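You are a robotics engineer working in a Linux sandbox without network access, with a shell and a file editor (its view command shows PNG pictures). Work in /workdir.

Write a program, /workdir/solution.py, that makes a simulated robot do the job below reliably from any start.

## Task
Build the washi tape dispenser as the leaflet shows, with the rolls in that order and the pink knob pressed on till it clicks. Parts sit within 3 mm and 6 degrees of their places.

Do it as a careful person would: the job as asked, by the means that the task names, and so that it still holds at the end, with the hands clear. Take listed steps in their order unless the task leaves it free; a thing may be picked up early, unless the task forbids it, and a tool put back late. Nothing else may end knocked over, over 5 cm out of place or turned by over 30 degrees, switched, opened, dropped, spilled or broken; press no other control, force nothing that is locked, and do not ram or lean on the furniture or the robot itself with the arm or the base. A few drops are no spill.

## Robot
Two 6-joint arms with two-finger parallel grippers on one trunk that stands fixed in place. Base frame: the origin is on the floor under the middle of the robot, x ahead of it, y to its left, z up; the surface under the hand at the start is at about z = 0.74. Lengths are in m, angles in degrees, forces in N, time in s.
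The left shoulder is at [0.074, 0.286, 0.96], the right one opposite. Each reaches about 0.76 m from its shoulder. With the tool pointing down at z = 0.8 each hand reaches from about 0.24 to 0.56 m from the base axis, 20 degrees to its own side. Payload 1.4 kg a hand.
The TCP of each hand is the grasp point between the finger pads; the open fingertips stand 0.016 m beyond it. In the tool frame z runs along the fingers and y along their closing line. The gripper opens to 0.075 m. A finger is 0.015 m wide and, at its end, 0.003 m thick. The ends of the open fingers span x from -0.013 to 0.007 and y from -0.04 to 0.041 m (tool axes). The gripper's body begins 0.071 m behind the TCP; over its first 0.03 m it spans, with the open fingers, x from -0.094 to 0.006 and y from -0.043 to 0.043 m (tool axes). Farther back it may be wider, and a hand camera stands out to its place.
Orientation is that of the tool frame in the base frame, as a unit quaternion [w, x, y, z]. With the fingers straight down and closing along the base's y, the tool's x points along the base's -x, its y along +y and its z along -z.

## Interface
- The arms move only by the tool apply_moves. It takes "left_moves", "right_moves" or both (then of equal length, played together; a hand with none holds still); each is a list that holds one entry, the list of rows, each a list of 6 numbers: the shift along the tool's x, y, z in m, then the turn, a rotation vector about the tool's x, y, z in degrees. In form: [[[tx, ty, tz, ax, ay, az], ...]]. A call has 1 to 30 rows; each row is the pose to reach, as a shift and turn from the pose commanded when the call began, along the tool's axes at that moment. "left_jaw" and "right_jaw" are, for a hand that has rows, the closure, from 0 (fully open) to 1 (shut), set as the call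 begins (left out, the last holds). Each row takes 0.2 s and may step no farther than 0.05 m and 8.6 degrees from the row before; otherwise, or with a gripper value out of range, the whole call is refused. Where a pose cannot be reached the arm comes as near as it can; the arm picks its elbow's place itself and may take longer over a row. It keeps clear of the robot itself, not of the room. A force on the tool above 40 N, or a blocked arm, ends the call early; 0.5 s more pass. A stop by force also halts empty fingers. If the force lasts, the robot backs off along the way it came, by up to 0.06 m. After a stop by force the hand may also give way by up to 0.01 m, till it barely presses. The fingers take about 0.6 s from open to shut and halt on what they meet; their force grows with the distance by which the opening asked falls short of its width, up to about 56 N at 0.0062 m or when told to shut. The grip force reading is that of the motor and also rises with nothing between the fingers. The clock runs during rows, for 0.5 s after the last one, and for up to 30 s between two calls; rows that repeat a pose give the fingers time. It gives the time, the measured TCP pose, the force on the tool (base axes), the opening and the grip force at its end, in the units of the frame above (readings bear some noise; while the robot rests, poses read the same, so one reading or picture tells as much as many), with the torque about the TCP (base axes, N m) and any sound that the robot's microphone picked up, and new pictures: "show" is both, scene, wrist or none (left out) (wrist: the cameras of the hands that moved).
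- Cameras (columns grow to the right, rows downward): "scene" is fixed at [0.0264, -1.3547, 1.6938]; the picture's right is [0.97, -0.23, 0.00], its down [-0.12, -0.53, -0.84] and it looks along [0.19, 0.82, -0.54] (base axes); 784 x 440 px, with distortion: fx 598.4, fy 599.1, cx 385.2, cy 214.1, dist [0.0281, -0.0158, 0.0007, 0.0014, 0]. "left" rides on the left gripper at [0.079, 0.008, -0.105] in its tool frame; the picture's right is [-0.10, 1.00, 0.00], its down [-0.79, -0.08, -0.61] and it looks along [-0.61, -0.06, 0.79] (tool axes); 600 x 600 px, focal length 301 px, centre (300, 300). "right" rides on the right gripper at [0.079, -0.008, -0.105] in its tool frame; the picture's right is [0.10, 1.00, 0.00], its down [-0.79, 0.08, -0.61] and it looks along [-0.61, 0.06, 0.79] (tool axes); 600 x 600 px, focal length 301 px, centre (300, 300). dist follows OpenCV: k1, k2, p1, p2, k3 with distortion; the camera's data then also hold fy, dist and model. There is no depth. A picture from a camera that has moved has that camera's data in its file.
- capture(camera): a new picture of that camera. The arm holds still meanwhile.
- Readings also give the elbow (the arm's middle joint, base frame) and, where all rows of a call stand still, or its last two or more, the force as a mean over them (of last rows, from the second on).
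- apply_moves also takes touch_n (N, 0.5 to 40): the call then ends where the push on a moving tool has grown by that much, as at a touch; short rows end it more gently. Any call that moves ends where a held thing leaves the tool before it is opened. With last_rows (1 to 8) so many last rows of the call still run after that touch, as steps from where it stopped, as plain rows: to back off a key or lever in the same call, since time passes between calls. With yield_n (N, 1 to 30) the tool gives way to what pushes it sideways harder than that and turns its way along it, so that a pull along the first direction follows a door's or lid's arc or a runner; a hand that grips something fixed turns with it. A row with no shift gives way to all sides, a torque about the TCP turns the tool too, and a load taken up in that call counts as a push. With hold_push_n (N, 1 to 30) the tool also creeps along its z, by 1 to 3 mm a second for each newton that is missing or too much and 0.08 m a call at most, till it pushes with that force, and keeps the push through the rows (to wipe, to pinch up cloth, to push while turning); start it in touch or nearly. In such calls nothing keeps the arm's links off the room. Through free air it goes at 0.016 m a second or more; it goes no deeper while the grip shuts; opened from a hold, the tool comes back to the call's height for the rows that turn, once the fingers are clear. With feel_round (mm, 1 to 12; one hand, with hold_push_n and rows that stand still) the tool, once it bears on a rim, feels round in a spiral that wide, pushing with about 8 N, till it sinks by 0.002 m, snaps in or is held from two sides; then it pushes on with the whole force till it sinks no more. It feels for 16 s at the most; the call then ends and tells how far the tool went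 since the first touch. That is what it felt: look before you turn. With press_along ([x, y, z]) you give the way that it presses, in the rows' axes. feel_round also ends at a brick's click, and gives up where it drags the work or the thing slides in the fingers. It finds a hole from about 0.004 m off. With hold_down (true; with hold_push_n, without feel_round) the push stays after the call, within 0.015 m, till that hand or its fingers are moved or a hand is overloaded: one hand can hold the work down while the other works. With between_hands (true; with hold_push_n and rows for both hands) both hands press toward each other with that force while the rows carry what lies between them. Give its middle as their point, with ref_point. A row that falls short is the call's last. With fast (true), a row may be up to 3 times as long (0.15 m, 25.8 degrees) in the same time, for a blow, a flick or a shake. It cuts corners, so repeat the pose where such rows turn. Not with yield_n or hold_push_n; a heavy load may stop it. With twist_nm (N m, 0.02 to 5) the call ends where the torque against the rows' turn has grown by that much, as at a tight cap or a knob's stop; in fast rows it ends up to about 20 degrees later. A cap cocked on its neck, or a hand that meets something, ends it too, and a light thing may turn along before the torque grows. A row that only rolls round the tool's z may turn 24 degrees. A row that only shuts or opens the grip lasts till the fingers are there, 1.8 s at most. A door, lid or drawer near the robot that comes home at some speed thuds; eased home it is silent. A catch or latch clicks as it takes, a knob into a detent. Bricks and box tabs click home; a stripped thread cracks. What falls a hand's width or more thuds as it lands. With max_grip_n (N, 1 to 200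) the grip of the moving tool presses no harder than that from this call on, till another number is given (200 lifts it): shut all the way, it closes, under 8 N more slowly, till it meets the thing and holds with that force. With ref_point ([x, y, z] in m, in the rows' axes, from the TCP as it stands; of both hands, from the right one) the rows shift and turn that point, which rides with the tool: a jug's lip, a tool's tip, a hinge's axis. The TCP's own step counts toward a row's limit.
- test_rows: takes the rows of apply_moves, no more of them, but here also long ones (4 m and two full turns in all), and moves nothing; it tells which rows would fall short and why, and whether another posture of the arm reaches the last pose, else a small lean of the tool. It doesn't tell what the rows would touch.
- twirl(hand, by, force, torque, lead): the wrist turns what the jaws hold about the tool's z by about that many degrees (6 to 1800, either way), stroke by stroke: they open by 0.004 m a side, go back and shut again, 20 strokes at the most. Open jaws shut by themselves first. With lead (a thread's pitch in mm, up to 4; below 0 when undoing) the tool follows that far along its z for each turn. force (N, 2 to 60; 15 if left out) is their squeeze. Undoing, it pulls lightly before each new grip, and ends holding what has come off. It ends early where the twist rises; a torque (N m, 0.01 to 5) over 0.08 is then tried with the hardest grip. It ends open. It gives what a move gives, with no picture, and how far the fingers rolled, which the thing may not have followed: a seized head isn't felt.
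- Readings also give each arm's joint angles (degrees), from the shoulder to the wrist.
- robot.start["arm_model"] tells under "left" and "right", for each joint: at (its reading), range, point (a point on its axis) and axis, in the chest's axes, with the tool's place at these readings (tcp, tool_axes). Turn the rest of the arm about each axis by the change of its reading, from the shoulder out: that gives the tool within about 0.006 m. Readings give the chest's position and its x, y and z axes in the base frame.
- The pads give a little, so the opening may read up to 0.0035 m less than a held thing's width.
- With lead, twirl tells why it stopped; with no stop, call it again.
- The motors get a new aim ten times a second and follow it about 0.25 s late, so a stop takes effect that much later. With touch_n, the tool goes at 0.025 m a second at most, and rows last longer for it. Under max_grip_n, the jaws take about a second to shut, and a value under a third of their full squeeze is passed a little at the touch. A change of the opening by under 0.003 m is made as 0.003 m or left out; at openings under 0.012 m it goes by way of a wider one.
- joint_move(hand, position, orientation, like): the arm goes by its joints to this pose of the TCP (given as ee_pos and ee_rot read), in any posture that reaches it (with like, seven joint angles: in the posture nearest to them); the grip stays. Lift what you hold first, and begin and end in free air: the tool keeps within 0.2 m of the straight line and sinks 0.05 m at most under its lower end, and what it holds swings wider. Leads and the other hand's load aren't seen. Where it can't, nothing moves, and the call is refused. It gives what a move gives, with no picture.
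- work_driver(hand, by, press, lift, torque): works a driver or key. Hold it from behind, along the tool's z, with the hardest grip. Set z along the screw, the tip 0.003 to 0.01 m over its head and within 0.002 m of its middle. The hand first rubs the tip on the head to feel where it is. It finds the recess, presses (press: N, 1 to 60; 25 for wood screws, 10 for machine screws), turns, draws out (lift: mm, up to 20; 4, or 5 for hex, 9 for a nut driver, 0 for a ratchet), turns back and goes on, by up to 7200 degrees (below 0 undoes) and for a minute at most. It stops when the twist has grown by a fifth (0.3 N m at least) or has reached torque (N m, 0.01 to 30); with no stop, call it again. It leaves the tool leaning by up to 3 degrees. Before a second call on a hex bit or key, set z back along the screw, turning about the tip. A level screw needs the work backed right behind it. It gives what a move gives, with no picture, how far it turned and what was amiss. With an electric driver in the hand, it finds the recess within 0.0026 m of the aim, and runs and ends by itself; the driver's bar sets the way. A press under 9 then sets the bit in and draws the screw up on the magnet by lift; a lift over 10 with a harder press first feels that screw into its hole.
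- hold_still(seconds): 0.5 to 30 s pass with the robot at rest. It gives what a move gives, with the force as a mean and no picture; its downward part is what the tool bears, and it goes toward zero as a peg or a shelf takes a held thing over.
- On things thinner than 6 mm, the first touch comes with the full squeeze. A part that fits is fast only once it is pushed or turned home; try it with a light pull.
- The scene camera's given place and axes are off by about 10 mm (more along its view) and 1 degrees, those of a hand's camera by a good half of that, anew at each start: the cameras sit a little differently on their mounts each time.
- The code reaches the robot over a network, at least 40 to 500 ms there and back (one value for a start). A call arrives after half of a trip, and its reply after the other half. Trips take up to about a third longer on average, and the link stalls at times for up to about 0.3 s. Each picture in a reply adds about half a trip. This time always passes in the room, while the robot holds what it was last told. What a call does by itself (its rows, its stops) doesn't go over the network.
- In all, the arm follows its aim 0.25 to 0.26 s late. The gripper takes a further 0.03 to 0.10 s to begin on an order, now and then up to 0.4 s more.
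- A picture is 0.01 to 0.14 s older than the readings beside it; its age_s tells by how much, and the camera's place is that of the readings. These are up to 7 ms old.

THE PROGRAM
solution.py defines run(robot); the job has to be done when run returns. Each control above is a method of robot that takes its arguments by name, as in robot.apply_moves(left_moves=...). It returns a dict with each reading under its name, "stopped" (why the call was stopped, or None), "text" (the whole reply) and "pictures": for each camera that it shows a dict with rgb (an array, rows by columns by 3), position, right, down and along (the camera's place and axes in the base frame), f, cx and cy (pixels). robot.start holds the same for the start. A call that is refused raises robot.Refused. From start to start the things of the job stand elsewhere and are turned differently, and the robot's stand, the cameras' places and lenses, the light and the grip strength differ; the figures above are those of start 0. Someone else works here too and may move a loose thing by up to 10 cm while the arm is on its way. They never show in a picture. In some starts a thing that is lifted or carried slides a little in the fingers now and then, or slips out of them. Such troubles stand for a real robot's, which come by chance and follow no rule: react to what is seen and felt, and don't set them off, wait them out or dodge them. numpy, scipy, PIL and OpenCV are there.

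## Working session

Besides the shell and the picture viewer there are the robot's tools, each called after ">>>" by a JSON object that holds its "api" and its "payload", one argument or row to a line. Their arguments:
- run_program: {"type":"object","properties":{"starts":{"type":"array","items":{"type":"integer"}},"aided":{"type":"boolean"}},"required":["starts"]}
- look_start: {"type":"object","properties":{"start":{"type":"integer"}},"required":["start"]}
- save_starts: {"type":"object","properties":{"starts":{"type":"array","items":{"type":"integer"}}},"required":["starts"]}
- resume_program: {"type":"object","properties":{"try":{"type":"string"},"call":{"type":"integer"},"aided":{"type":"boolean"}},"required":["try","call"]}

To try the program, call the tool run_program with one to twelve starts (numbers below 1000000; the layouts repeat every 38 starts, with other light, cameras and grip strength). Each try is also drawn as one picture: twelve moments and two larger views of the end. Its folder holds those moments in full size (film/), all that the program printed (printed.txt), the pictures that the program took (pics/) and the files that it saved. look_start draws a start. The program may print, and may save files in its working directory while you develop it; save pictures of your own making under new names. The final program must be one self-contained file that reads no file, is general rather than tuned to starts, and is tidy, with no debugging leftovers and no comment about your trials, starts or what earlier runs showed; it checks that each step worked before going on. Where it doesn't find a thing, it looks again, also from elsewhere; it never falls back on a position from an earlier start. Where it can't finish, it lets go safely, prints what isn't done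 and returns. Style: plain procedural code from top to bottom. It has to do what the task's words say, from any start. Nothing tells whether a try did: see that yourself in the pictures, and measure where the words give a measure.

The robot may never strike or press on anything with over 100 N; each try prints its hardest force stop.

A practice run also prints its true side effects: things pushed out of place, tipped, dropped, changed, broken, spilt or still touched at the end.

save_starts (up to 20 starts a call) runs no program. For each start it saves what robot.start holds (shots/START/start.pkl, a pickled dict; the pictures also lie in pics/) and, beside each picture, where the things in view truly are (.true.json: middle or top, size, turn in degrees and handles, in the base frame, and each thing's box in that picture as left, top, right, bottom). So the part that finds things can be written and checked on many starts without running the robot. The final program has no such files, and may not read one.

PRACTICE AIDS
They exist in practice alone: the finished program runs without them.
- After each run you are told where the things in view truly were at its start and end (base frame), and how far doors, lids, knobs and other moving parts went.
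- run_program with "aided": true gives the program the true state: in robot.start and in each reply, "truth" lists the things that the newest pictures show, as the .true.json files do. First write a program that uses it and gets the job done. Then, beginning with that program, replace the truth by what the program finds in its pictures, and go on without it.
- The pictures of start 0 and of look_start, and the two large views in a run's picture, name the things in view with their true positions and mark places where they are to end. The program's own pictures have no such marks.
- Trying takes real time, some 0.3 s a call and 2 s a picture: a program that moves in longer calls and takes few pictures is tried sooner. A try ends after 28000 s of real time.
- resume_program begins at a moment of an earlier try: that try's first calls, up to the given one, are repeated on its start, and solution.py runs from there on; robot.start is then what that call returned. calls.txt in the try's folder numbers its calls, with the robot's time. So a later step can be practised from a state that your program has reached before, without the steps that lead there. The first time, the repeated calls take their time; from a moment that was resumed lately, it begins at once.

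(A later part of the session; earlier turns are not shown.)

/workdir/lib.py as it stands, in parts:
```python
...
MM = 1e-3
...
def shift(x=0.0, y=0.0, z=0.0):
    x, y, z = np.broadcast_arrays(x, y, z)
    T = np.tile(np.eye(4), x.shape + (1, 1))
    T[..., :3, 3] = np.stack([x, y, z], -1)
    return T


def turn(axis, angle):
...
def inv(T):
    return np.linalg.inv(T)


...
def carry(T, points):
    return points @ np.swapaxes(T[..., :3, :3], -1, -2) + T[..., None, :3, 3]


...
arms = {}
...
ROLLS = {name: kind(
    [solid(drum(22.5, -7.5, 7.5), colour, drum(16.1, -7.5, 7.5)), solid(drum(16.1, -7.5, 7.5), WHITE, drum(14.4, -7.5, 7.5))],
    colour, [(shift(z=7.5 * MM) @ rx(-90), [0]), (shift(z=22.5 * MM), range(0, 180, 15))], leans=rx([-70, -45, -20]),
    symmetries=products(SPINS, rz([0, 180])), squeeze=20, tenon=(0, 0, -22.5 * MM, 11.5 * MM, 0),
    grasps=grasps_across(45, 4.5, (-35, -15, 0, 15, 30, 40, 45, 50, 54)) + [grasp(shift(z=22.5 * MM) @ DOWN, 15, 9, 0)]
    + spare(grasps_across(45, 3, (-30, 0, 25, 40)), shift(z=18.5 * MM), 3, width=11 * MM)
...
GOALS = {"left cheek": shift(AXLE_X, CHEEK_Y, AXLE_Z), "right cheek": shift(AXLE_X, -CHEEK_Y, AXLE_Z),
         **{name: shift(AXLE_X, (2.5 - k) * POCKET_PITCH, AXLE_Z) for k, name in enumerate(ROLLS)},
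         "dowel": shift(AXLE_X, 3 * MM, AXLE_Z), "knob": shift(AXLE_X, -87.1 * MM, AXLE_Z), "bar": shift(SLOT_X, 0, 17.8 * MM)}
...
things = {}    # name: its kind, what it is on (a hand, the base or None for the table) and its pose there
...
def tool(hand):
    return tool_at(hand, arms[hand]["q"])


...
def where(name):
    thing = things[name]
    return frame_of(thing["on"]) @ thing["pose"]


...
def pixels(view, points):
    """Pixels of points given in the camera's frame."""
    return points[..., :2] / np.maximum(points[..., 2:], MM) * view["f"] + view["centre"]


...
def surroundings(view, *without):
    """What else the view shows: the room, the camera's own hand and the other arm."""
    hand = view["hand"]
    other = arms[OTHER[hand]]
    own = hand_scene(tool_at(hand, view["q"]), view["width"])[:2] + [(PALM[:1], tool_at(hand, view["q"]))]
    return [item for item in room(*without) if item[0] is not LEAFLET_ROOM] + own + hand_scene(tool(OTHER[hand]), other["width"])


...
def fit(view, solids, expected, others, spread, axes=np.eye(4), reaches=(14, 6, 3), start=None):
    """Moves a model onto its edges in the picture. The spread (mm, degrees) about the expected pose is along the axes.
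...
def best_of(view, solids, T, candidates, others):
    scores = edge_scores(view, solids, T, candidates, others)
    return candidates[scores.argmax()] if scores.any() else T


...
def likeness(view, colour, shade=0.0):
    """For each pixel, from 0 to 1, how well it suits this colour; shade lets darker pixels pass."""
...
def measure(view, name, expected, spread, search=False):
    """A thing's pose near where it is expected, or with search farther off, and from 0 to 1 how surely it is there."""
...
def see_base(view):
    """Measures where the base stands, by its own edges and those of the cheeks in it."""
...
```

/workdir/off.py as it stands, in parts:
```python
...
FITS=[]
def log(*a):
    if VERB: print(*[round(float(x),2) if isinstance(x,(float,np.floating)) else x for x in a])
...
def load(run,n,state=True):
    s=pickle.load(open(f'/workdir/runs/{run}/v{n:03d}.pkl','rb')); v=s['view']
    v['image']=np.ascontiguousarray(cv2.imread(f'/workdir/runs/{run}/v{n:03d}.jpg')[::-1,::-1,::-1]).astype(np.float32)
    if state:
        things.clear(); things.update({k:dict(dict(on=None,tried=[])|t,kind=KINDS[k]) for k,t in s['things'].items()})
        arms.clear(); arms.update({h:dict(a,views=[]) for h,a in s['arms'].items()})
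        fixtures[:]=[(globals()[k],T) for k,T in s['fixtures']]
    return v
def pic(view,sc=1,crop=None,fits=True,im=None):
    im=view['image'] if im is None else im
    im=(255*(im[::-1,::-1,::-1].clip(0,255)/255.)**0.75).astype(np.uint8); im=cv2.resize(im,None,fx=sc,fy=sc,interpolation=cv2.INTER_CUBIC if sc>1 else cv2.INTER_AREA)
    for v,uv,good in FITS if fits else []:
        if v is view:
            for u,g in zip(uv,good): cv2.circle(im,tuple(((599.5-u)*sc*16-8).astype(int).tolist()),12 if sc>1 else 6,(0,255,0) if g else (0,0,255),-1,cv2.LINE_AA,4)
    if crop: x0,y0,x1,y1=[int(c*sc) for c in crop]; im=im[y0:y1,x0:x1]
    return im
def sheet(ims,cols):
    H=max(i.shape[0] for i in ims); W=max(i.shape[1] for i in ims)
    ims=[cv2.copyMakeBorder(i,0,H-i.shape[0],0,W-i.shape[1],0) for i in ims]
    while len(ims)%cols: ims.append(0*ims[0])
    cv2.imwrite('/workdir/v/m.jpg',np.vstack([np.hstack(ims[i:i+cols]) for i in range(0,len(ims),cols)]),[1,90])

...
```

```bash
mkdir -p /tmp/t && cd /workdir && cat > /tmp/t/grip.py <<'E'
exec(open('/workdir/off.py').read())
import re,glob
def cases(pat):
    for d in sorted(glob.glob('/workdir/runs/'+pat)):
        n=None
        for l in open(d+'/log.txt'):
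            m=re.search(r'VIEW (\d+)',l)
            if m: n=int(m.group(1))
            m=re.search(r'\] grip (?!wide)(.*?) ([\d.]+) \[',l)
            if m: yield os.path.basename(d),n,m.group(1),float(m.group(2))
def new(view,name):
    hand, solids, others = view["hand"], things[name]["kind"]["solids"], surroundings(view, name)
    T0=where(name)
    T, share = fit(view, solids, T0, others, (1.5, 0.7, 1.5, 1, 3, 1), tool(hand), (4, 3))
    slides=tool(hand)@shift(*np.meshgrid(np.arange(-4,5,2)*MM,0,np.arange(-6,17)*MM)).reshape(-1,4,4)@inv(tool(hand))@T
    st=best_of(view,solids,T,slides,others)
    U,s2=fit(view,solids,st,others,(1.5,0.7,1.5,1,3,1),tool(hand),(5,3))
    W,s3=fit(view, solids, T0, others, (6, 0.7, 6, 1, 12, 1), tool(hand), (22, 16, 10, 5, 3))
    r=lambda X:(inv(tool(hand))@(X-T0))[:3,3]/MM
    return share,r(T),s2,r(U),s3,r(W)
if __name__=='__main__':
  out=[]
  for run,n,name,sh in cases(sys.argv[1]):
    if sh>0.95: continue
    v=load(run,n)
    if things[name]['on']!=v['hand']: continue
    a=new(v,name); out.append((run,n,name)+a)
    if a[2]>a[0]+0.02 and np.linalg.norm(a[3]-a[1])>2.5 or a[4]>a[0]+0.08 and np.linalg.norm(a[5]-a[1])>2.5:
        print(run[4:],n,name,'%.2f'%a[0],a[1].round(1),'new %.2f'%a[2],a[3].round(1),'wide %.2f'%a[4],a[5].round(1))
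  print(len(out))
E
(OMP_NUM_THREADS=1 python3 /tmp/t/grip.py '040_*' > /tmp/t/g40.txt &  OMP_NUM_THREADS=1 python3 /tmp/t/grip.py '037_*' > /tmp/t/g37.txt; wait); cat /tmp/t/g40.txt /tmp/t/g37.txt | cut -c1-140
```

```text
start153 40 orange 0.88 [-0.9 -0.5  0.4] new 0.92 [-3.6 -0.7  3.3] wide 1.00 [-3.3 -0.4 -1.1]
start153 55 green 0.73 [-0.8  0.   1.2] new 0.87 [-3.1  0.2  4.1] wide 0.81 [-2.2  0.2  2.4]
start153 70 purple 0.58 [-0.1 -0.   0.5] new 0.62 [-1.8  0.1 10.3] wide 0.53 [-1.1  0.   1.8]
start159 35 red 0.75 [-0.3 -0.   0.3] new 0.81 [-1.9 -0.2  2.3] wide 0.76 [-0.5 -0.   0.6]
start159 41 orange 0.76 [ 0.1  1.1 -0.3] new 0.83 [-4.5  1.1  2.4] wide 0.73 [-4.5 -0.1  2.4]
start159 42 orange 0.74 [-1.   0.  -1.3] new 0.81 [-4.6  0.1  2.8] wide 0.71 [-1.2  0.1 -1.8]
start159 48 yellow 0.73 [-2.7  0.2  0.5] new 0.92 [-6.1  0.9  6.2] wide 0.97 [-5.   0.8  3.2]
start159 49 yellow 0.75 [-0.5 -0.1  0.4] new 0.84 [-2.6  0.2 12.1] wide 0.79 [-1.5  0.1  1.9]
start159 74 purple 0.71 [-0.9 -0.   0.8] new 0.83 [ 3.4 -0.2  3.6] wide 0.60 [-0.9 -0.2  0. ]
start159 79 dowel 0.66 [-0.6  0.1  0.7] new 0.69 [-3.6 -0.2  4.3] wide 0.69 [-0.8  0.   1. ]
start159 80 dowel 0.72 [ 0.1  0.1 -0.1] new 0.76 [-2.8 -0.4  3.8] wide 0.77 [0.2 0.  0.1]
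start159 93 bar 0.38 [0.2 0.6 1. ] new 0.41 [-1.2  0.6  2.4] wide 0.52 [ -0.4   1.5 -14.3]
start159 94 bar 0.35 [ 0.1  0.9 -0.6] new 0.35 [ 4.8  1.2 -4.2] wide 0.44 [-0.9  1.3 -7.2]
start159 98 bar 0.48 [ 0.2  0.2 -0.8] new 0.49 [ 0.2  0.2 -0.6] wide 0.66 [ 2.9  0.  -0.5]
start159 101 bar 0.49 [ 0.1  0.2 -0.6] new 0.32 [-3.9  0.2 18.3] wide 0.62 [ 2.8 -0.3  0.5]
start159 104 bar 0.49 [ 0.3  0.2 -0.1] new 0.35 [-3.9  0.1 18.9] wide 0.62 [ 2.8  0.4 -0.7]
start159 110 bar 0.47 [ 0.3  0.2 -0.1] new 0.46 [ 0.3  0.3 -0.2] wide 0.57 [ 3.1 -0.4  1.2]
start159 125 bar 0.50 [ 0.2  0.2 -0.1] new 0.34 [-3.8  0.1 18.8] wide 0.59 [ 3.1 -0.3  0.9]
start159 135 bar 0.62 [-0.7  0.   0.6] new 0.88 [-3.5 -0.4  5.9] wide 0.92 [-5.  -0.   5.2]
start160 67 blue 0.55 [-1.5 -0.4 -0.1] new 0.93 [-5.9 -0.9  2.5] wide 0.99 [-4.7 -1.  -0.7]
start160 75 purple 0.64 [-0.7  0.1 -0.8] new 0.83 [-4.5  0.3 -2.4] wide 0.69 [-1.3  0.1 -0.9]
start161 51 orange 0.81 [-0.3 -0.2 -0. ] new 0.91 [-4.1 -0.7  9.1] wide 0.75 [-1.9 -0.3  2.7]
start161 56 yellow 0.40 [-0.1  0.4  0.7] new 0.53 [-3.8 -0.3  4.3] wide 0.45 [-4.  -0.4  3.9]
start161 63 green 0.40 [ 0.4 -0.4 -1. ] new 0.49 [ 1.6 -0.7 -2.7] wide 0.58 [ 1.5 -0.  -3.3]
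start161 65 green 0.55 [-0.7 -0.3  1.2] new 0.80 [-4.1 -0.2  1.1] wide 0.70 [-4.4 -0.2  1.7]
start161 66 green 0.74 [-0.7 -0.2  0.9] new 0.89 [-4.8 -0.2 10.6] wide 0.74 [-1.  -0.2  1.4]
start161 70 blue 0.41 [ 0.2 -0.3  1.7] new 0.66 [ 1.2 -0.4 -1.8] wide 0.88 [ 0.3 -0.4 -0.3]
start161 72 blue 0.81 [-0.9 -0.2  0.2] new 0.86 [-4.4 -0.6  8.1] wide 0.87 [-1.  -0.2  0.4]
start161 85 purple 0.64 [-0.1  0.2 -0.4] new 0.84 [-4.1  0.3  0.2] wide 0.90 [-2.1  0.2 -3.9]
start161 102 knob 0.19 [-0.1  0.2  0.2] new 0.93 [-1.7  0.3 -2.1] wide 0.93 [-1.3  0.2 -2.6]
start163 37 red 0.87 [-1.3 -0.1  1.3] new 0.96 [-2.9 -0.2  3.6] wide 0.98 [-2.3 -0.2  2.7]
start163 45 orange 0.77 [-0.2  0.2 -0.4] new 0.76 [ 0.7  0.5 -3.8] wide 0.90 [2.4 0.3 0.9]
start163 47 orange 0.69 [ 0.2 -0.  -0.3] new 0.95 [ 3.1 -0.2  5.5] wide 0.69 [ 0.4 -0.  -1.1]
start163 62 green 0.86 [-0.4 -0.2  0.6] new 0.94 [-1.7 -0.2  3.5] wide 0.89 [ 0.2 -0.2  0.2]
start163 81 dowel 0.54 [-0.9  0.2  0.1] new 0.64 [-3.2  0.3  2.2] wide 0.64 [ 3.7  0.8 -6.7]
start163 92 knob 0.29 [ 0.3  0.1 -0.1] new 0.86 [-3.4  0.3  0.7] wide 0.85 [-1.6  0.2 -2.3]
start164 22 left cheek 0.76 [0.8 0.  0.7] new 0.88 [-2.  -0.1  3.9] wide 0.75 [ 0.9 -0.1  0.6]
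start164 27 right cheek 0.61 [0.3 0.  0. ] new 0.66 [-1.8  0.4 -5. ] wide 0.67 [ 2.1  0.  -1.9]
start164 46 yellow 0.33 [-0.2  0.1  0.2] new 0.81 [-1.2  0.3  7.5] wide 0.97 [ 1.3 -0.1  3.7]
start164 49 yellow 0.81 [-0.3 -0.1  0.3] new 0.92 [-4.5 -0.1  5.1] wide 0.80 [-0.8 -0.1  0.7]
start164 55 green 0.55 [-1.6  0.2  0.8] new 0.86 [-5.6  0.   3.1] wide 0.82 [-4.8  0.1  1.9]
start164 62 blue 0.70 [ 0.6  0.1 -0.4] new 0.72 [-0.6  0.1  7.2] wide 0.85 [ 1.8 -0.   1. ]
start164 70 purple 0.44 [-0.3 -0.   0.3] new 0.48 [1.3 0.1 7.6] wide 0.47 [-1.3 -0.   0.3]
start165 22 left cheek 0.54 [-0.2 -0.4  0.4] new 0.47 [ 3.9 -0.2 -4.6] wide 0.71 [ 4.  -1.  -4.6]
start165 31 red 0.24 [-0.2 -0.2 -0.3] new 0.26 [-4.6  0.1 -5.5] wide 0.98 [ 1.6 -0.2  1.3]
start165 34 red 0.82 [-0.5 -0.2  0.6] new 0.88 [-2.9 -0.7 13.3] wide 0.80 [-1.2 -0.3  1.4]
start165 55 green 0.61 [0.4 0.3 0.6] new 0.74 [-4.   0.8 10.1] wide 0.80 [0.5 0.4 3.1]
start165 56 green 0.31 [ 0.4 -0.3  0.7] new 0.64 [-2.5 -1.2  4.1] wide 0.62 [-1.  -0.9  1.6]
start165 69 purple 0.48 [-0.3  0.4  0.4] new 0.75 [1.8 0.3 5. ] wide 0.84 [2.4 0.3 3.8]
start165 70 purple 0.30 [ 0.2 -0.2  0.4] new 0.27 [ 3.3  0.5 14.7] wide 0.55 [-1.1  0.4  4.7]
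start166 32 red 0.85 [-1.3 -0.6 -0.4] new 1.00 [-5.1 -0.7 -2.9] wide 0.99 [-4.8 -0.6 -3.5]
start166 39 orange 0.84 [ 0.1 -0.5 -0.2] new 0.93 [ 5.2 -0.7 14.3] wide 0.82 [-0.5 -0.5 -1.1]
start166 42 orange 0.67 [-0.9  0.  -0.5] new 0.86 [ 3.6  0.2 13.9] wide 0.69 [ 2.3 -0.1  1.5]
start166 43 orange 0.70 [-0.1  0.   1. ] new 0.75 [-2.8 -0.2  4.6] wide 0.80 [-0.7 -0.1  2. ]
start166 52 orange 0.91 [1.2 0.1 0.5] new 0.94 [-1.7 -0.   4.2] wide 0.76 [ 1.7  0.1 -0.1]
start166 55 orange 0.84 [ 1.1 -0.   0.2] new 0.86 [-2.7 -0.1  5.1] wide 0.81 [ 2.4 -0.  -1.6]
start166 61 orange 0.81 [ 0.8 -0.2  0.7] new 0.86 [-2.1 -0.2  4.6] wide 0.79 [ 0.5 -0.3  1.2]
start166 64 orange 0.62 [-0.3  0.  -0.1] new 0.74 [ 3.3  0.1 -6.2] wide 0.82 [-1.   0.   0.7]
start166 69 orange 0.36 [0.4 0.1 0.2] new 0.62 [ 4.4  0.2 16. ] wide 0.45 [2.4 0.1 2.2]
start166 70 orange 0.52 [-0.4  0.1 -0.2] new 0.45 [ 4.3  0.1 -6.1] wide 0.79 [2.6 0.1 1.8]
start166 72 orange 0.45 [0.3 0.2 0.2] new 0.57 [ 5.1  0.3 13.7] wide 0.47 [1.1 0.2 0.3]
start166 73 orange 0.55 [-0.2  0.2 -0.6] new 0.83 [ 1.5  0.2 -2.9] wide 0.40 [1.3 0.2 1.6]
start166 81 orange 0.81 [ 0.2 -0.4  0.5] new 0.99 [-4.1 -0.5  0.5] wide 0.92 [-2.6 -0.1 -2. ]
start166 91 yellow 0.52 [-0.7 -0.3  0.7] new 0.82 [-7.1 -0.4  2.3] wide 0.86 [-7.5 -0.4  3. ]
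start166 100 green 0.43 [-0.1 -0.   0.3] new 0.52 [-3.9 -0.6  1.7] wide 0.49 [-1.5 -0.  -2. ]
start166 104 green 0.89 [-0.1 -0.5 -0.3] new 0.99 [-2.8 -0.5  0.6] wide 0.84 [-1.2 -0.3 -2.4]
start167 44 orange 0.64 [-0.9  0.3  0.1] new 0.83 [-1.3  0.8  9.3] wide 0.63 [-2.2  0.3 -0.6]
start167 45 orange 0.76 [-0.4  0.   0.3] new 0.82 [3.5 0.4 7.8] wide 0.87 [1.4 0.2 3. ]
start167 59 green 0.69 [-0.  -0.1 -0.9] new 0.70 [-4.2 -0.8  9.8] wide 0.79 [ 1.1 -0.7 -3.7]
start167 73 purple 0.59 [ 0.5  0.1 -0.2] new 0.57 [-4.3  0.3  6.5] wide 0.72 [-0.6  0.1 -2.6]
start167 93 bar 0.70 [-0.5  0.2  1.7] new 0.89 [-1.7  0.   5. ] wide 0.89 [-1.5  0.1  4.4]
start168 22 left cheek 0.49 [ 0.1 -0.  -0.2] new 0.54 [-2.3 -0.6  2.8] wide 0.47 [ 0.5  0.  -0.6]
start168 25 left cheek 0.54 [ 0.2  0.  -0.2] new 0.60 [-2.  -0.5  2.7] wide 0.54 [ 0.3  0.1 -0.4]
start168 62 green 0.63 [ 0.3 -0.2 -0.5] new 0.76 [-1.6  0.   5.2] wide 0.92 [ 1.4 -0.3  1.2]
start168 69 blue 0.80 [-0.6 -0.   0.5] new 0.83 [-0.   0.1 10.4] wide 0.81 [-2.   0.   2.2]
start168 96 bar 0.45 [-1.1  0.4  2.9] new 0.55 [1.3 0.1 4. ] wide 0.57 [1.3 0.  4.1]
start170 48 yellow 0.73 [ 0.4  0.1 -0.5] new 0.76 [-2.4  0.3 -5. ] wide 0.60 [ 2.5  0.2 -2.9]
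start170 61 green 0.75 [-0.2  0.2 -0.9] new 0.79 [-4.   0.4 -7. ] wide 0.75 [-0.3  0.4 -4.5]
start173 22 left cheek 0.65 [ 0.1  0.1 -0.1] new 0.70 [-2.6 -0.4  3. ] wide 0.64 [ 2.3  0.4 -2.7]
start173 31 red 0.57 [-2.4  0.3  0.6] new 0.87 [-1.4  0.2 -1.9] wide 0.87 [-1.4  0.2 -1.7]
start173 51 yellow 0.72 [-1.2  0.4  0.3] new 0.75 [-3.4  0.7 15.2] wide 0.86 [1.2 0.6 3.6]
start173 69 blue 0.69 [-0.9 -0.3  0.5] new 0.84 [ 2.4 -0.5  4.2] wide 0.81 [ 2.4 -0.3  4.4]
360
start114 24 left cheek 0.92 [-0.1 -0.8  0.1] new 0.98 [-1.6 -0.9  3.5] wide 0.96 [-1.3 -0.8  3. ]
start114 27 left cheek 0.85 [-0.1 -0.5 -0.2] new 0.93 [-1.8 -1.3  3.6] wide 0.93 [-1.3 -0.7  2.7]
start114 33 right cheek 0.41 [0.  0.6 0.3] new 0.54 [ 3.6  0.6 -3.2] wide 0.51 [ 3.4  0.6 -2.9]
start114 36 right cheek 0.32 [-0.1  0.1 -0.9] new 0.57 [ 3.2  0.4 -4.1] wide 0.64 [ 3.1 -1.  -4. ]
start114 49 orange 0.67 [-0.9  0.1  0.7] new 0.82 [-4.8  0.3  4.8] wide 0.82 [-4.   0.2  3.9]
start114 50 orange 0.56 [ 0.6 -0.5 -0.5] new 0.59 [-3.5 -0.3 14.3] wide 0.73 [ 1.6 -0.7 -1.7]
start114 64 green 0.76 [ 0.3 -0.3 -0.1] new 0.84 [-3.8 -0.5  1.6] wide 0.66 [-0.9 -0.1 -0.6]
start114 72 blue 0.58 [ 0.1 -0.  -0. ] new 0.61 [ 4.  -0.   0.9] wide 0.86 [3.7 0.1 1.5]
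start114 76 purple 0.52 [-0.2 -0.1 -0.3] new 0.56 [ 1.5 -0.5 -2.7] wide 0.56 [-0.3 -0.  -0.5]
start117 34 red 0.81 [-0.6 -0.3  0.7] new 0.84 [-4.9 -0.4  5.6] wide 0.71 [-0.4 -0.2  0. ]
start117 78 purple 0.56 [-0.2  0.1 -0.4] new 0.92 [-3.7  0.2 -3.7] wide 0.85 [-2.9 -0.1 -4.9]
start119 29 right cheek 0.92 [-1.8 -0.2  1.6] new 0.96 [-5.1 -0.3  9.1] wide 0.88 [-2.1 -0.3  2.1]
start119 52 yellow 0.67 [-0.7  0.3 -0.2] new 0.54 [-2.6  0.6 12.8] wide 0.89 [1.5 0.2 2.3]
start119 59 green 0.72 [1.  0.1 0.1] new 0.55 [-2.   0.4 15.4] wide 0.92 [ 3.5 -0.1  2.1]
start119 80 dowel 0.62 [-1.   0.2  1. ] new 0.39 [ 0.9  0.5 -2.6] wide 0.77 [-1.5 -0.3  3.4]
start119 100 knob 0.70 [ 0.2  0.2 -0.4] new 0.84 [-3.4  0.7  4.5] wide 0.78 [ 1.2  0.1 -1.9]
start119 101 knob 0.70 [-0.2 -0.  -0.4] new 0.72 [-2.2 -0.3  2.6] wide 0.73 [ 1.2  0.  -2.7]
start119 103 knob 0.49 [-0.4 -0.1 -1. ] new 0.50 [-1.6  0.1  1.1] wide 0.66 [ 1.6 -0.3 -4.8]
start119 104 knob 0.20 [ 0.1 -0.3  0. ] new 0.31 [ 2.2 -0.3  1.3] wide 0.30 [0.1 0.  3.2]
start119 106 knob 0.19 [-0.1 -0.2  0.1] new 0.28 [ 3.5 -0.4 -5.6] wide 0.34 [-1.6 -0.4 -2.4]
start119 122 knob 0.72 [-0.6  0.1 -1. ] new 0.82 [-1.8  0.1  1.5] wide 0.82 [-0.3  0.1 -0.8]
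start124 25 right cheek 0.75 [ 0.8 -0.5  0.1] new 0.88 [ 1.9 -0.2 -2.7] wide 0.97 [ 0.9 -1.5 -0.1]
start124 26 right cheek 0.69 [-0.2  0.   0.2] new 0.67 [ 1.4 -0.  -1.5] wide 0.85 [ 2.1  0.1 -2.2]
start124 34 red 0.66 [-0.1 -0.1 -0.5] new 0.69 [-3.6 -0.6 14.3] wide 0.65 [-0.2 -0.2 -0.4]
start124 70 purple 0.63 [ 0.8 -0.4 -1. ] new 0.72 [ 1.3 -0.6  2.8] wide 0.68 [ 2.6 -0.5 -0.2]
start124 75 dowel 0.62 [-1.5 -1.2  0.9] new 0.77 [-3.7 -2.   3.3] wide 0.64 [-2.  -1.3  1.5]
start131 31 red 0.07 [-0.   0.5  0.1] new 0.66 [3.3 0.9 4.3] wide 0.74 [3.6 0.8 4. ]
start131 34 red 0.54 [ 0.4 -0.1  0.6] new 0.76 [-4.  -0.8 10. ] wide 0.73 [ 1.3 -0.1  2.9]
start131 41 orange 0.73 [-0.   0.1 -0. ] new 0.78 [-4.8  0.   5.5] wide 0.77 [-0.   0.1 -0. ]
start131 58 green 0.78 [-1.6 -0.3  2.3] new 0.92 [-2.9 -0.4  4.4] wide 0.90 [-2.  -0.2  3. ]
start131 66 blue 0.47 [-0.3  0.2  0.3] new 0.63 [0.3 0.7 8.3] wide 0.46 [-0.6  0.2  0.7]
start131 76 purple 0.69 [-2.2  0.8  0.3] new 0.90 [-4.   1.6  1.2] wide 0.78 [-4.4  0.7  2.1]
start133 36 red 0.74 [-0.9  0.2 -0. ] new 0.95 [ 0.9 -0.1  3.8] wide 0.90 [ 0.3 -0.1  5.2]
start133 48 orange 0.62 [-0.9 -0.3  1.4] new 0.69 [-4.5 -0.1  7.6] wide 0.73 [-3.7 -0.3  1.6]
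start133 55 yellow 0.73 [ 0.5 -0.1 -0.1] new 0.82 [-0.3 -0.1  2.4] wide 0.64 [-0.1 -0.2 -0.6]
start133 70 blue 0.67 [-0.6 -0.3 -0.2] new 0.84 [ 2.6 -0.2  7. ] wide 0.88 [ 3.5 -0.2  5.4]
start133 99 bar 0.13 [0.1 0.1 0.4] new 0.20 [ 0.1  0.1 -2.5] wide 0.49 [-2.8  0.2 -4.5]
start134 22 left cheek 0.71 [0.  0.1 0.3] new 0.82 [ 2.7  0.2 -2.7] wide 0.74 [ 1.   0.1 -0.7]
start134 41 orange 0.75 [ 0.7  0.  -0.5] new 0.80 [-2.1 -0.3  6.9] wide 0.74 [-0.4 -0.   0.6]
start134 55 green 0.60 [-0.1  0.   0.4] new 0.69 [-5.  -0.   6.1] wide 0.79 [-1.2 -0.   1.6]
start134 62 blue 0.84 [ 0. -0. -0.] new 0.89 [-1.8 -0.1  2. ] wide 0.82 [-0.6 -0.   0.6]
start134 67 purple 0.32 [ 0.7  0.3 -0.8] new 0.74 [ 2.4  0.6 -3.1] wide 0.40 [ 1.9  0.4 -2.4]
start134 70 purple 0.52 [-1.6  0.1 -0.5] new 0.55 [-0.6  0.   4.5] wide 0.51 [-2.5  0.   0.5]
start137 19 green 0.68 [-1.7 -0.6  0.5] new 0.88 [-4.3  0.   4.3] wide 0.92 [-4.   0.1  3.6]
start137 41 orange 0.72 [-0.2 -0.   0.3] new 0.76 [-0.4  0.  -3.8] wide 0.77 [-0.3 -0.  -0.3]
start137 67 purple 0.29 [-0.1  0.4  0.9] new 0.74 [-1.7  0.3 -1.5] wide 0.51 [-0.9  0.2 -2.5]
start137 77 dowel 0.51 [-0.3 -1.2 -0.6] new 0.69 [-2.4 -1.2 -0.3] wide 0.73 [ 2.8 -0.8 -7. ]
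start137 104 dowel 0.65 [0.4 0.4 1.8] new 0.83 [-2.4  0.4  6. ] wide 0.81 [-2.2  0.4  5.7]
start140 21 left cheek 0.72 [ 0.7  0.2 -0.2] new 0.89 [-1.7  0.1  2.5] wide 0.77 [ 1.9  0.1 -1.6]
start140 26 right cheek 0.74 [ 0.3  0.1 -0.2] new 0.78 [-3.5  0.1  4.1] wide 0.56 [ 4.3  0.1 -4.6]
start140 56 green 0.48 [-0.   0.1 -0.8] new 0.80 [ 3.2 -0.5 -6.1] wide 0.73 [ 3.6 -0.4 -5.9]
start140 72 purple 0.52 [-0.7  0.2  0.9] new 0.63 [-3.9  0.3 -2.5] wide 0.81 [-5.1  0.2  0.5]
start140 89 knob 0.83 [ 0.1  0.4 -1.2] new 0.68 [-3.9  0.   5.1] wide 0.91 [ 1.9  0.4 -3.9]
start146 26 right cheek 0.56 [ 0.2  0.1 -0.1] new 0.65 [-2.7  0.1  3.6] wide 0.55 [ 2.4 -0.1 -2.8]
start146 33 red 0.57 [-0. -0.  0.] new 0.72 [-4.5 -0.1  6.2] wide 0.68 [-1.7 -0.1  2.3]
start146 52 green 0.55 [-0.  -0.  -0.6] new 0.68 [ 1.4  0.3 -2.7] wide 0.64 [ 0.5  0.  -1.4]
start146 55 green 0.74 [-0.4 -0.   0.8] new 0.92 [-3.1 -0.4  4.1] wide 0.73 [-1.2 -0.1  1.8]
start146 75 purple 0.40 [-0.1 -0.3 -0.5] new 0.50 [-0.3  0.1  6.3] wide 0.63 [ 1.9 -0.3 -0.4]
start146 80 bar 0.68 [-0.2  0.2  0.6] new 0.79 [-0.3  0.2  3.2] wide 0.78 [-0.1  0.2  2. ]
start146 93 knob 0.70 [-0.9 -0.3 -1.2] new 0.58 [-4.1 -0.8  4. ] wide 0.89 [ 0.8 -0.4 -4.2]
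start147 35 right cheek 0.75 [-1.8  0.2  2.2] new 0.79 [-4.8  0.   7.6] wide 0.84 [-3.1  0.1  3.7]
start147 43 red 0.75 [-0.9 -0.1  0.8] new 0.79 [-3.7 -0.3  7.1] wide 0.75 [-1.2 -0.2  1.3]
start147 64 green 0.76 [-0.6  0.1  1. ] new 0.83 [-1.9  0.2  3.7] wide 0.64 [-1.6  0.1 -2.8]
start147 78 purple 0.59 [-0.1 -0.1  0.2] new 0.54 [ 0.3 -0.2 -0.3] wide 0.78 [ 3.9 -0.1 -4.6]
start149 31 red 0.63 [ 0.1 -0.2 -1. ] new 0.88 [ 2.5 -0.2 -4.7] wide 0.86 [ 1.9 -0.1 -3.8]
start149 33 red 0.75 [-1.2 -0.9  0.4] new 0.99 [-2.4 -1.2 11.1] wide 1.00 [-2.3 -1.2 11. ]
start149 41 orange 0.60 [ 0.6  0.4 -0.4] new 0.53 [0.  0.5 0.1] wide 0.77 [ 3.7  0.6 -4.2]
start149 48 yellow 0.67 [-0.6 -0.3  0.3] new 0.76 [-1.8 -0.3  1.6] wide 0.76 [ 1.8  0.1 -3.7]
start149 57 green 0.71 [-0.1 -0.2  0.8] new 0.86 [-1.7 -0.4  6. ] wide 0.79 [ 0.  -0.1  3.8]
start149 58 green 0.74 [ 0.6  0.3 -1.1] new 0.79 [-2.7  0.5 -6.7] wide 0.81 [ 0.2  0.4 -4.1]
start149 72 purple 0.48 [-0.2 -0.   0.2] new 0.51 [ 3.9 -0.1  0.2] wide 0.56 [-1.2 -0.1  0.5]
354
```

```bash
cd /workdir && cat > /tmp/t/grip2.py <<'E'
exec(open('/tmp/t/grip.py').read().split("def new")[0])
def enclosed(view,what,T):
    corners=np.vstack([b['corners'] for b in what['solids']])
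    mask=np.zeros(view['image'].shape[:2],np.uint8)
    cv2.fillConvexPoly(mask,cv2.convexHull(pixels(view,carry(inv(view['camera'])@T,corners)).round().astype(np.int32)),1)
    return likeness(view,what['colour'],0.6)[mask>0].mean(), likeness(view,what['colour'],0.6)[mask>0].sum()
for run,n,name,sh in cases(sys.argv[1]):
    if sh>0.97 or name not in ROLLS: continue
    v=load(run,n)
    if things[name]['on']!=v['hand']: continue
    hand=v['hand']; what=things[name]['kind']; T0=where(name)
    zs=np.arange(-6,19,2)
    sc=np.array([enclosed(v,what,shift(*tool(hand)[:3,2]*z*MM)@T0) for z in zs])
    k=sc[:,0].argmax()
    if abs(zs[k])>=6 and sc[k,0]>sc[3,0]*1.04: print(run[4:],n,name,'%.2f'%sh,'w%.0f'%(arms[hand]['width']/MM),zs[k],sc[3,0].round(2),sc[k,0].round(2),(sc[k,0]/sc[3,0]).round(2))
E
(OMP_NUM_THREADS=1 python3 /tmp/t/grip2.py '040_*' > /tmp/t/g40.txt &  OMP_NUM_THREADS=1 python3 /tmp/t/grip2.py '037_*' > /tmp/t/g37.txt; wait); cat /tmp/t/g40.txt /tmp/t/g37.txt | cut -c1-140 | awk '{printf "%s | ", $0} NR%2==0 {print ""}' | head -50
```

```text
start153 52 green 0.91 w44 16 0.14 0.16 1.12 | start153 54 green 0.84 w15 18 0.28 0.31 1.11 | 
start153 55 green 0.71 w15 18 0.22 0.23 1.06 | start153 62 blue 0.85 w15 18 0.47 0.52 1.1 | 
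start153 63 blue 0.80 w15 18 0.42 0.47 1.1 | start153 67 purple 0.89 w44 18 0.12 0.14 1.16 | 
start153 69 purple 0.80 w15 18 0.3 0.33 1.1 | start153 70 purple 0.63 w15 18 0.23 0.25 1.1 | 
start159 46 yellow 0.83 w44 18 0.11 0.13 1.23 | start159 55 green 0.88 w14 6 0.2 0.22 1.07 | 
start159 56 green 0.91 w14 6 0.25 0.27 1.07 | start159 58 green 0.87 w14 8 0.24 0.25 1.07 | 
start159 59 green 0.75 w14 6 0.23 0.24 1.05 | start159 71 purple 0.82 w44 14 0.0 0.0 1.12 | 
start160 40 orange 0.68 w15 12 0.52 0.59 1.12 | start160 54 green 0.92 w44 18 0.16 0.17 1.06 | 
start160 72 purple 0.90 w44 16 0.17 0.2 1.14 | start161 56 yellow 0.38 w44 18 0.04 0.06 1.68 | 
start161 58 yellow 0.93 w15 6 0.46 0.5 1.07 | start161 66 green 0.75 w15 18 0.22 0.23 1.05 | 
start161 72 blue 0.85 w15 18 0.49 0.52 1.07 | start161 73 blue 0.86 w15 18 0.41 0.45 1.09 | 
start161 86 purple 0.53 w15 18 0.38 0.42 1.09 | start163 31 red 0.89 w44 10 0.1 0.11 1.05 | 
start163 41 orange 0.82 w44 18 0.1 0.18 1.77 | start163 44 orange 0.92 w14 10 0.49 0.56 1.13 | 
start163 45 orange 0.83 w14 10 0.52 0.61 1.16 | start163 47 orange 0.86 w14 12 0.5 0.59 1.18 | 
start163 48 orange 0.78 w14 8 0.57 0.63 1.09 | start163 52 yellow 0.85 w44 16 0.15 0.17 1.16 | 
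start163 59 green 0.83 w44 18 0.13 0.15 1.15 | start163 73 purple 0.82 w44 10 0.05 0.05 1.1 | 
start164 34 red 0.64 w15 8 0.43 0.49 1.13 | start164 46 yellow 0.13 w44 8 0.56 0.7 1.26 | 
start164 55 green 0.59 w15 18 0.31 0.33 1.06 | start164 56 green 0.79 w15 18 0.27 0.29 1.08 | 
start164 62 blue 0.66 w15 6 0.67 0.72 1.08 | start164 70 purple 0.45 w15 10 0.47 0.49 1.04 | 
start165 31 red 0.31 w44 6 0.61 0.7 1.14 | start165 55 green 0.69 w15 8 0.4 0.44 1.1 | 
start165 69 purple 0.55 w15 8 0.5 0.55 1.11 | start165 70 purple 0.42 w14 10 0.46 0.49 1.06 | 
start166 32 red 0.84 w15 -6 0.52 0.55 1.06 | start166 37 orange 0.82 w44 18 0.14 0.17 1.22 | 
start166 39 orange 0.88 w14 18 0.43 0.58 1.33 | start166 40 orange 0.90 w14 18 0.48 0.63 1.32 | 
start166 42 orange 0.65 w14 18 0.43 0.58 1.36 | start166 43 orange 0.76 w14 18 0.48 0.62 1.3 | 
start166 45 orange 0.63 w14 18 0.43 0.59 1.37 | start166 46 orange 0.70 w14 18 0.49 0.64 1.31 | 
start166 48 orange 0.58 w14 18 0.4 0.54 1.35 | start166 49 orange 0.72 w14 18 0.44 0.59 1.32 | 
start166 51 orange 0.61 w14 18 0.4 0.54 1.36 | start166 52 orange 0.75 w14 18 0.45 0.58 1.3 | 
start166 54 orange 0.86 w14 18 0.37 0.5 1.34 | start166 55 orange 0.83 w14 18 0.42 0.54 1.29 | 
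start166 57 orange 0.84 w14 18 0.38 0.51 1.35 | start166 58 orange 0.86 w14 18 0.42 0.54 1.28 | 
start166 60 orange 0.80 w14 18 0.4 0.53 1.34 | start166 61 orange 0.82 w14 18 0.41 0.53 1.3 | 
start166 63 orange 0.46 w14 18 0.42 0.54 1.3 | start166 64 orange 0.60 w14 18 0.49 0.59 1.22 | 
start166 66 orange 0.39 w14 18 0.43 0.56 1.29 | start166 67 orange 0.85 w14 18 0.44 0.55 1.24 | 
start166 69 orange 0.40 w14 18 0.46 0.58 1.26 | start166 70 orange 0.54 w14 18 0.46 0.56 1.22 | 
start166 72 orange 0.47 w14 18 0.46 0.58 1.25 | start166 73 orange 0.49 w14 18 0.49 0.59 1.21 | 
start166 75 orange 0.87 w14 18 0.47 0.57 1.21 | start166 82 orange 0.94 w15 18 0.45 0.46 1.04 | 
start166 109 blue 0.91 w44 18 0.17 0.2 1.15 | start166 116 purple 0.82 w44 18 0.09 0.11 1.16 | 
start166 119 purple 0.92 w15 16 0.35 0.38 1.07 | start167 31 red 0.90 w44 18 0.17 0.18 1.09 | 
start167 42 orange 0.87 w44 8 0.24 0.27 1.11 | start167 44 orange 0.66 w15 6 0.45 0.48 1.07 | 
start167 45 orange 0.75 w15 8 0.43 0.48 1.11 | start167 65 blue 0.74 w15 6 0.66 0.7 1.06 | 
start168 34 red 0.91 w44 18 0.13 0.15 1.18 | start168 41 orange 0.66 w44 18 0.13 0.16 1.23 | 
start168 48 yellow 0.88 w44 18 0.15 0.18 1.22 | start168 62 green 0.86 w15 6 0.32 0.33 1.05 | 
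start170 31 red 0.90 w44 6 0.08 0.09 1.07 | start170 38 orange 0.72 w44 18 0.12 0.18 1.58 | 
start170 41 orange 0.84 w15 6 0.54 0.58 1.06 | start170 45 yellow 0.81 w44 16 0.12 0.15 1.22 | 
start170 58 green 0.80 w44 12 0.04 0.05 1.11 | start170 61 green 0.79 w15 6 0.35 0.37 1.05 | 
start170 67 blue 0.86 w14 6 0.73 0.78 1.06 | start170 68 blue 0.88 w14 8 0.64 0.71 1.1 | 
start170 72 purple 0.79 w44 18 0.12 0.14 1.16 | start173 31 red 0.75 w44 10 0.13 0.14 1.04 | 
start173 51 yellow 0.82 w15 6 0.46 0.51 1.12 | start173 59 green 0.62 w15 8 0.32 0.34 1.04 | 
start173 69 blue 0.62 w15 8 0.57 0.64 1.11 | start114 63 green 0.83 w15 12 0.27 0.28 1.06 | 
start114 71 blue 0.92 w15 16 0.55 0.61 1.1 | start114 72 blue 0.58 w15 16 0.53 0.59 1.11 | 
start114 82 purple 0.83 w15 10 0.38 0.41 1.09 | start114 83 purple 0.87 w15 8 0.34 0.37 1.08 | 
```

```bash
cd /workdir && cat > /tmp/t/down.py <<'E'
exec(open('/workdir/off.py').read())
import re,glob
ims=[]
for d in sorted(glob.glob('/workdir/runs/0[34][07]_*')):
    n=None; cnt={}
    for l in open(d+'/log.txt'):
        m=re.search(r'VIEW (\d+)',l)
        if m: n=int(m.group(1))
        m=re.search(r'\] down (\w+ ?\w*?) (-?[\d.]+) \[(.*?)\]',l)
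        if m:
            name=m.group(1); off=np.array(m.group(3).split(),float)
            if off[2]<4: continue
            cnt[name]=cnt.get(name,0)+1
            if cnt[name]>2: continue
            v=load(os.path.basename(d),n); see_base(v); FITS.clear()
            goal=where('base')@GOALS[name]
            T,s=measure(v,name,goal,(1,1,1,2,2,2))
            uv=pixels(v,carry(inv(v['camera']),goal[None,:3,3]))[0]; c=(599-uv).astype(int).clip(90,510)
            im=pic(v,1.1,(c[0]-90,c[1]-90,c[0]+90,c[1]+90)).copy(); FITS.clear()
            U,s2=measure(v,name,where(name),(1,1,1,2,2,2))
            cv2.putText(im,'%s %.1f %.2f %.2f'%(d[-3:],off[2],s,s2),(2,14),0,0.5,(255,255,0),1); ims.append(im)
sheet(ims,8)
E
python3 /tmp/t/down.py
```

```text
(no output)
```

View /workdir/v/m.jpg

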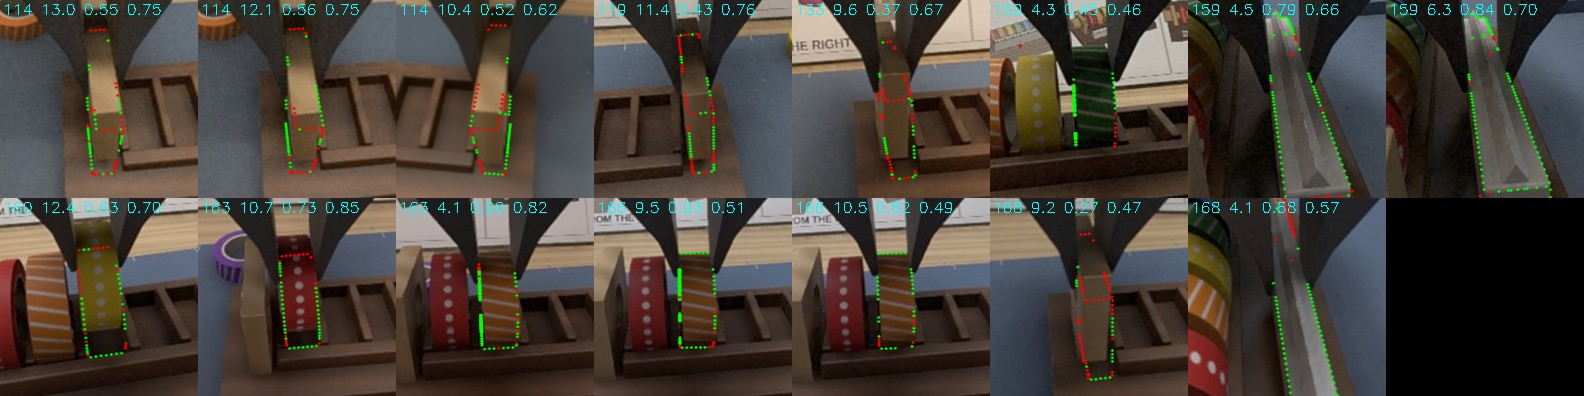

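```bash
cd /workdir && cat > /tmp/t/peg.py <<'E'
exec(open('/workdir/off.py').read())
import re,glob
ims=[]
for d in ['165','166','170','173','163','153']:
    d='040_start'+d; n=None
    for l in open('/workdir/runs/'+d+'/log.txt'):
        m=re.search(r'VIEW (\d+)',l)
        if m: n=int(m.group(1))
        m=re.search(r'\] peg ([\d.]+)',l)
        if m:
            v=load(d,n); FITS.clear()
            if things['knob']['on']=='right': see_base(v); FITS.clear()
            cheek, _ = measure(v, "right cheek", where("right cheek"), (0.5, 4, 0.7, 7, 0.7, 1), search=True); FITS.clear()
            X = inv(v["camera"]) @ cheek
            x, _, z = inv(X)[:3, 3]
            spots = np.array([(across + k, y, 4.2) for across in (-8, 0, 8) for k in (-1, 0, 1) for y in (-12, -12.5, -13)]) * MM
            uv=pixels(v, carry(X @ turn(1, np.arctan2(x, z)), spots)); FITS.append((v,uv[::4],np.ones(7,bool)))
            c=(599-uv.mean(0)).astype(int).clip(45,555)
            im=pic(v,2.2,(c[0]-45,c[1]-45,c[0]+45,c[1]+45)).copy()
            cv2.putText(im,'%s %s'%(d[-3:],m.group(1)),(2,14),0,0.5,(255,255,0),1); ims.append(im)
sheet(ims,6)
E
python3 /tmp/t/peg.py
```

```text
(no output)
```

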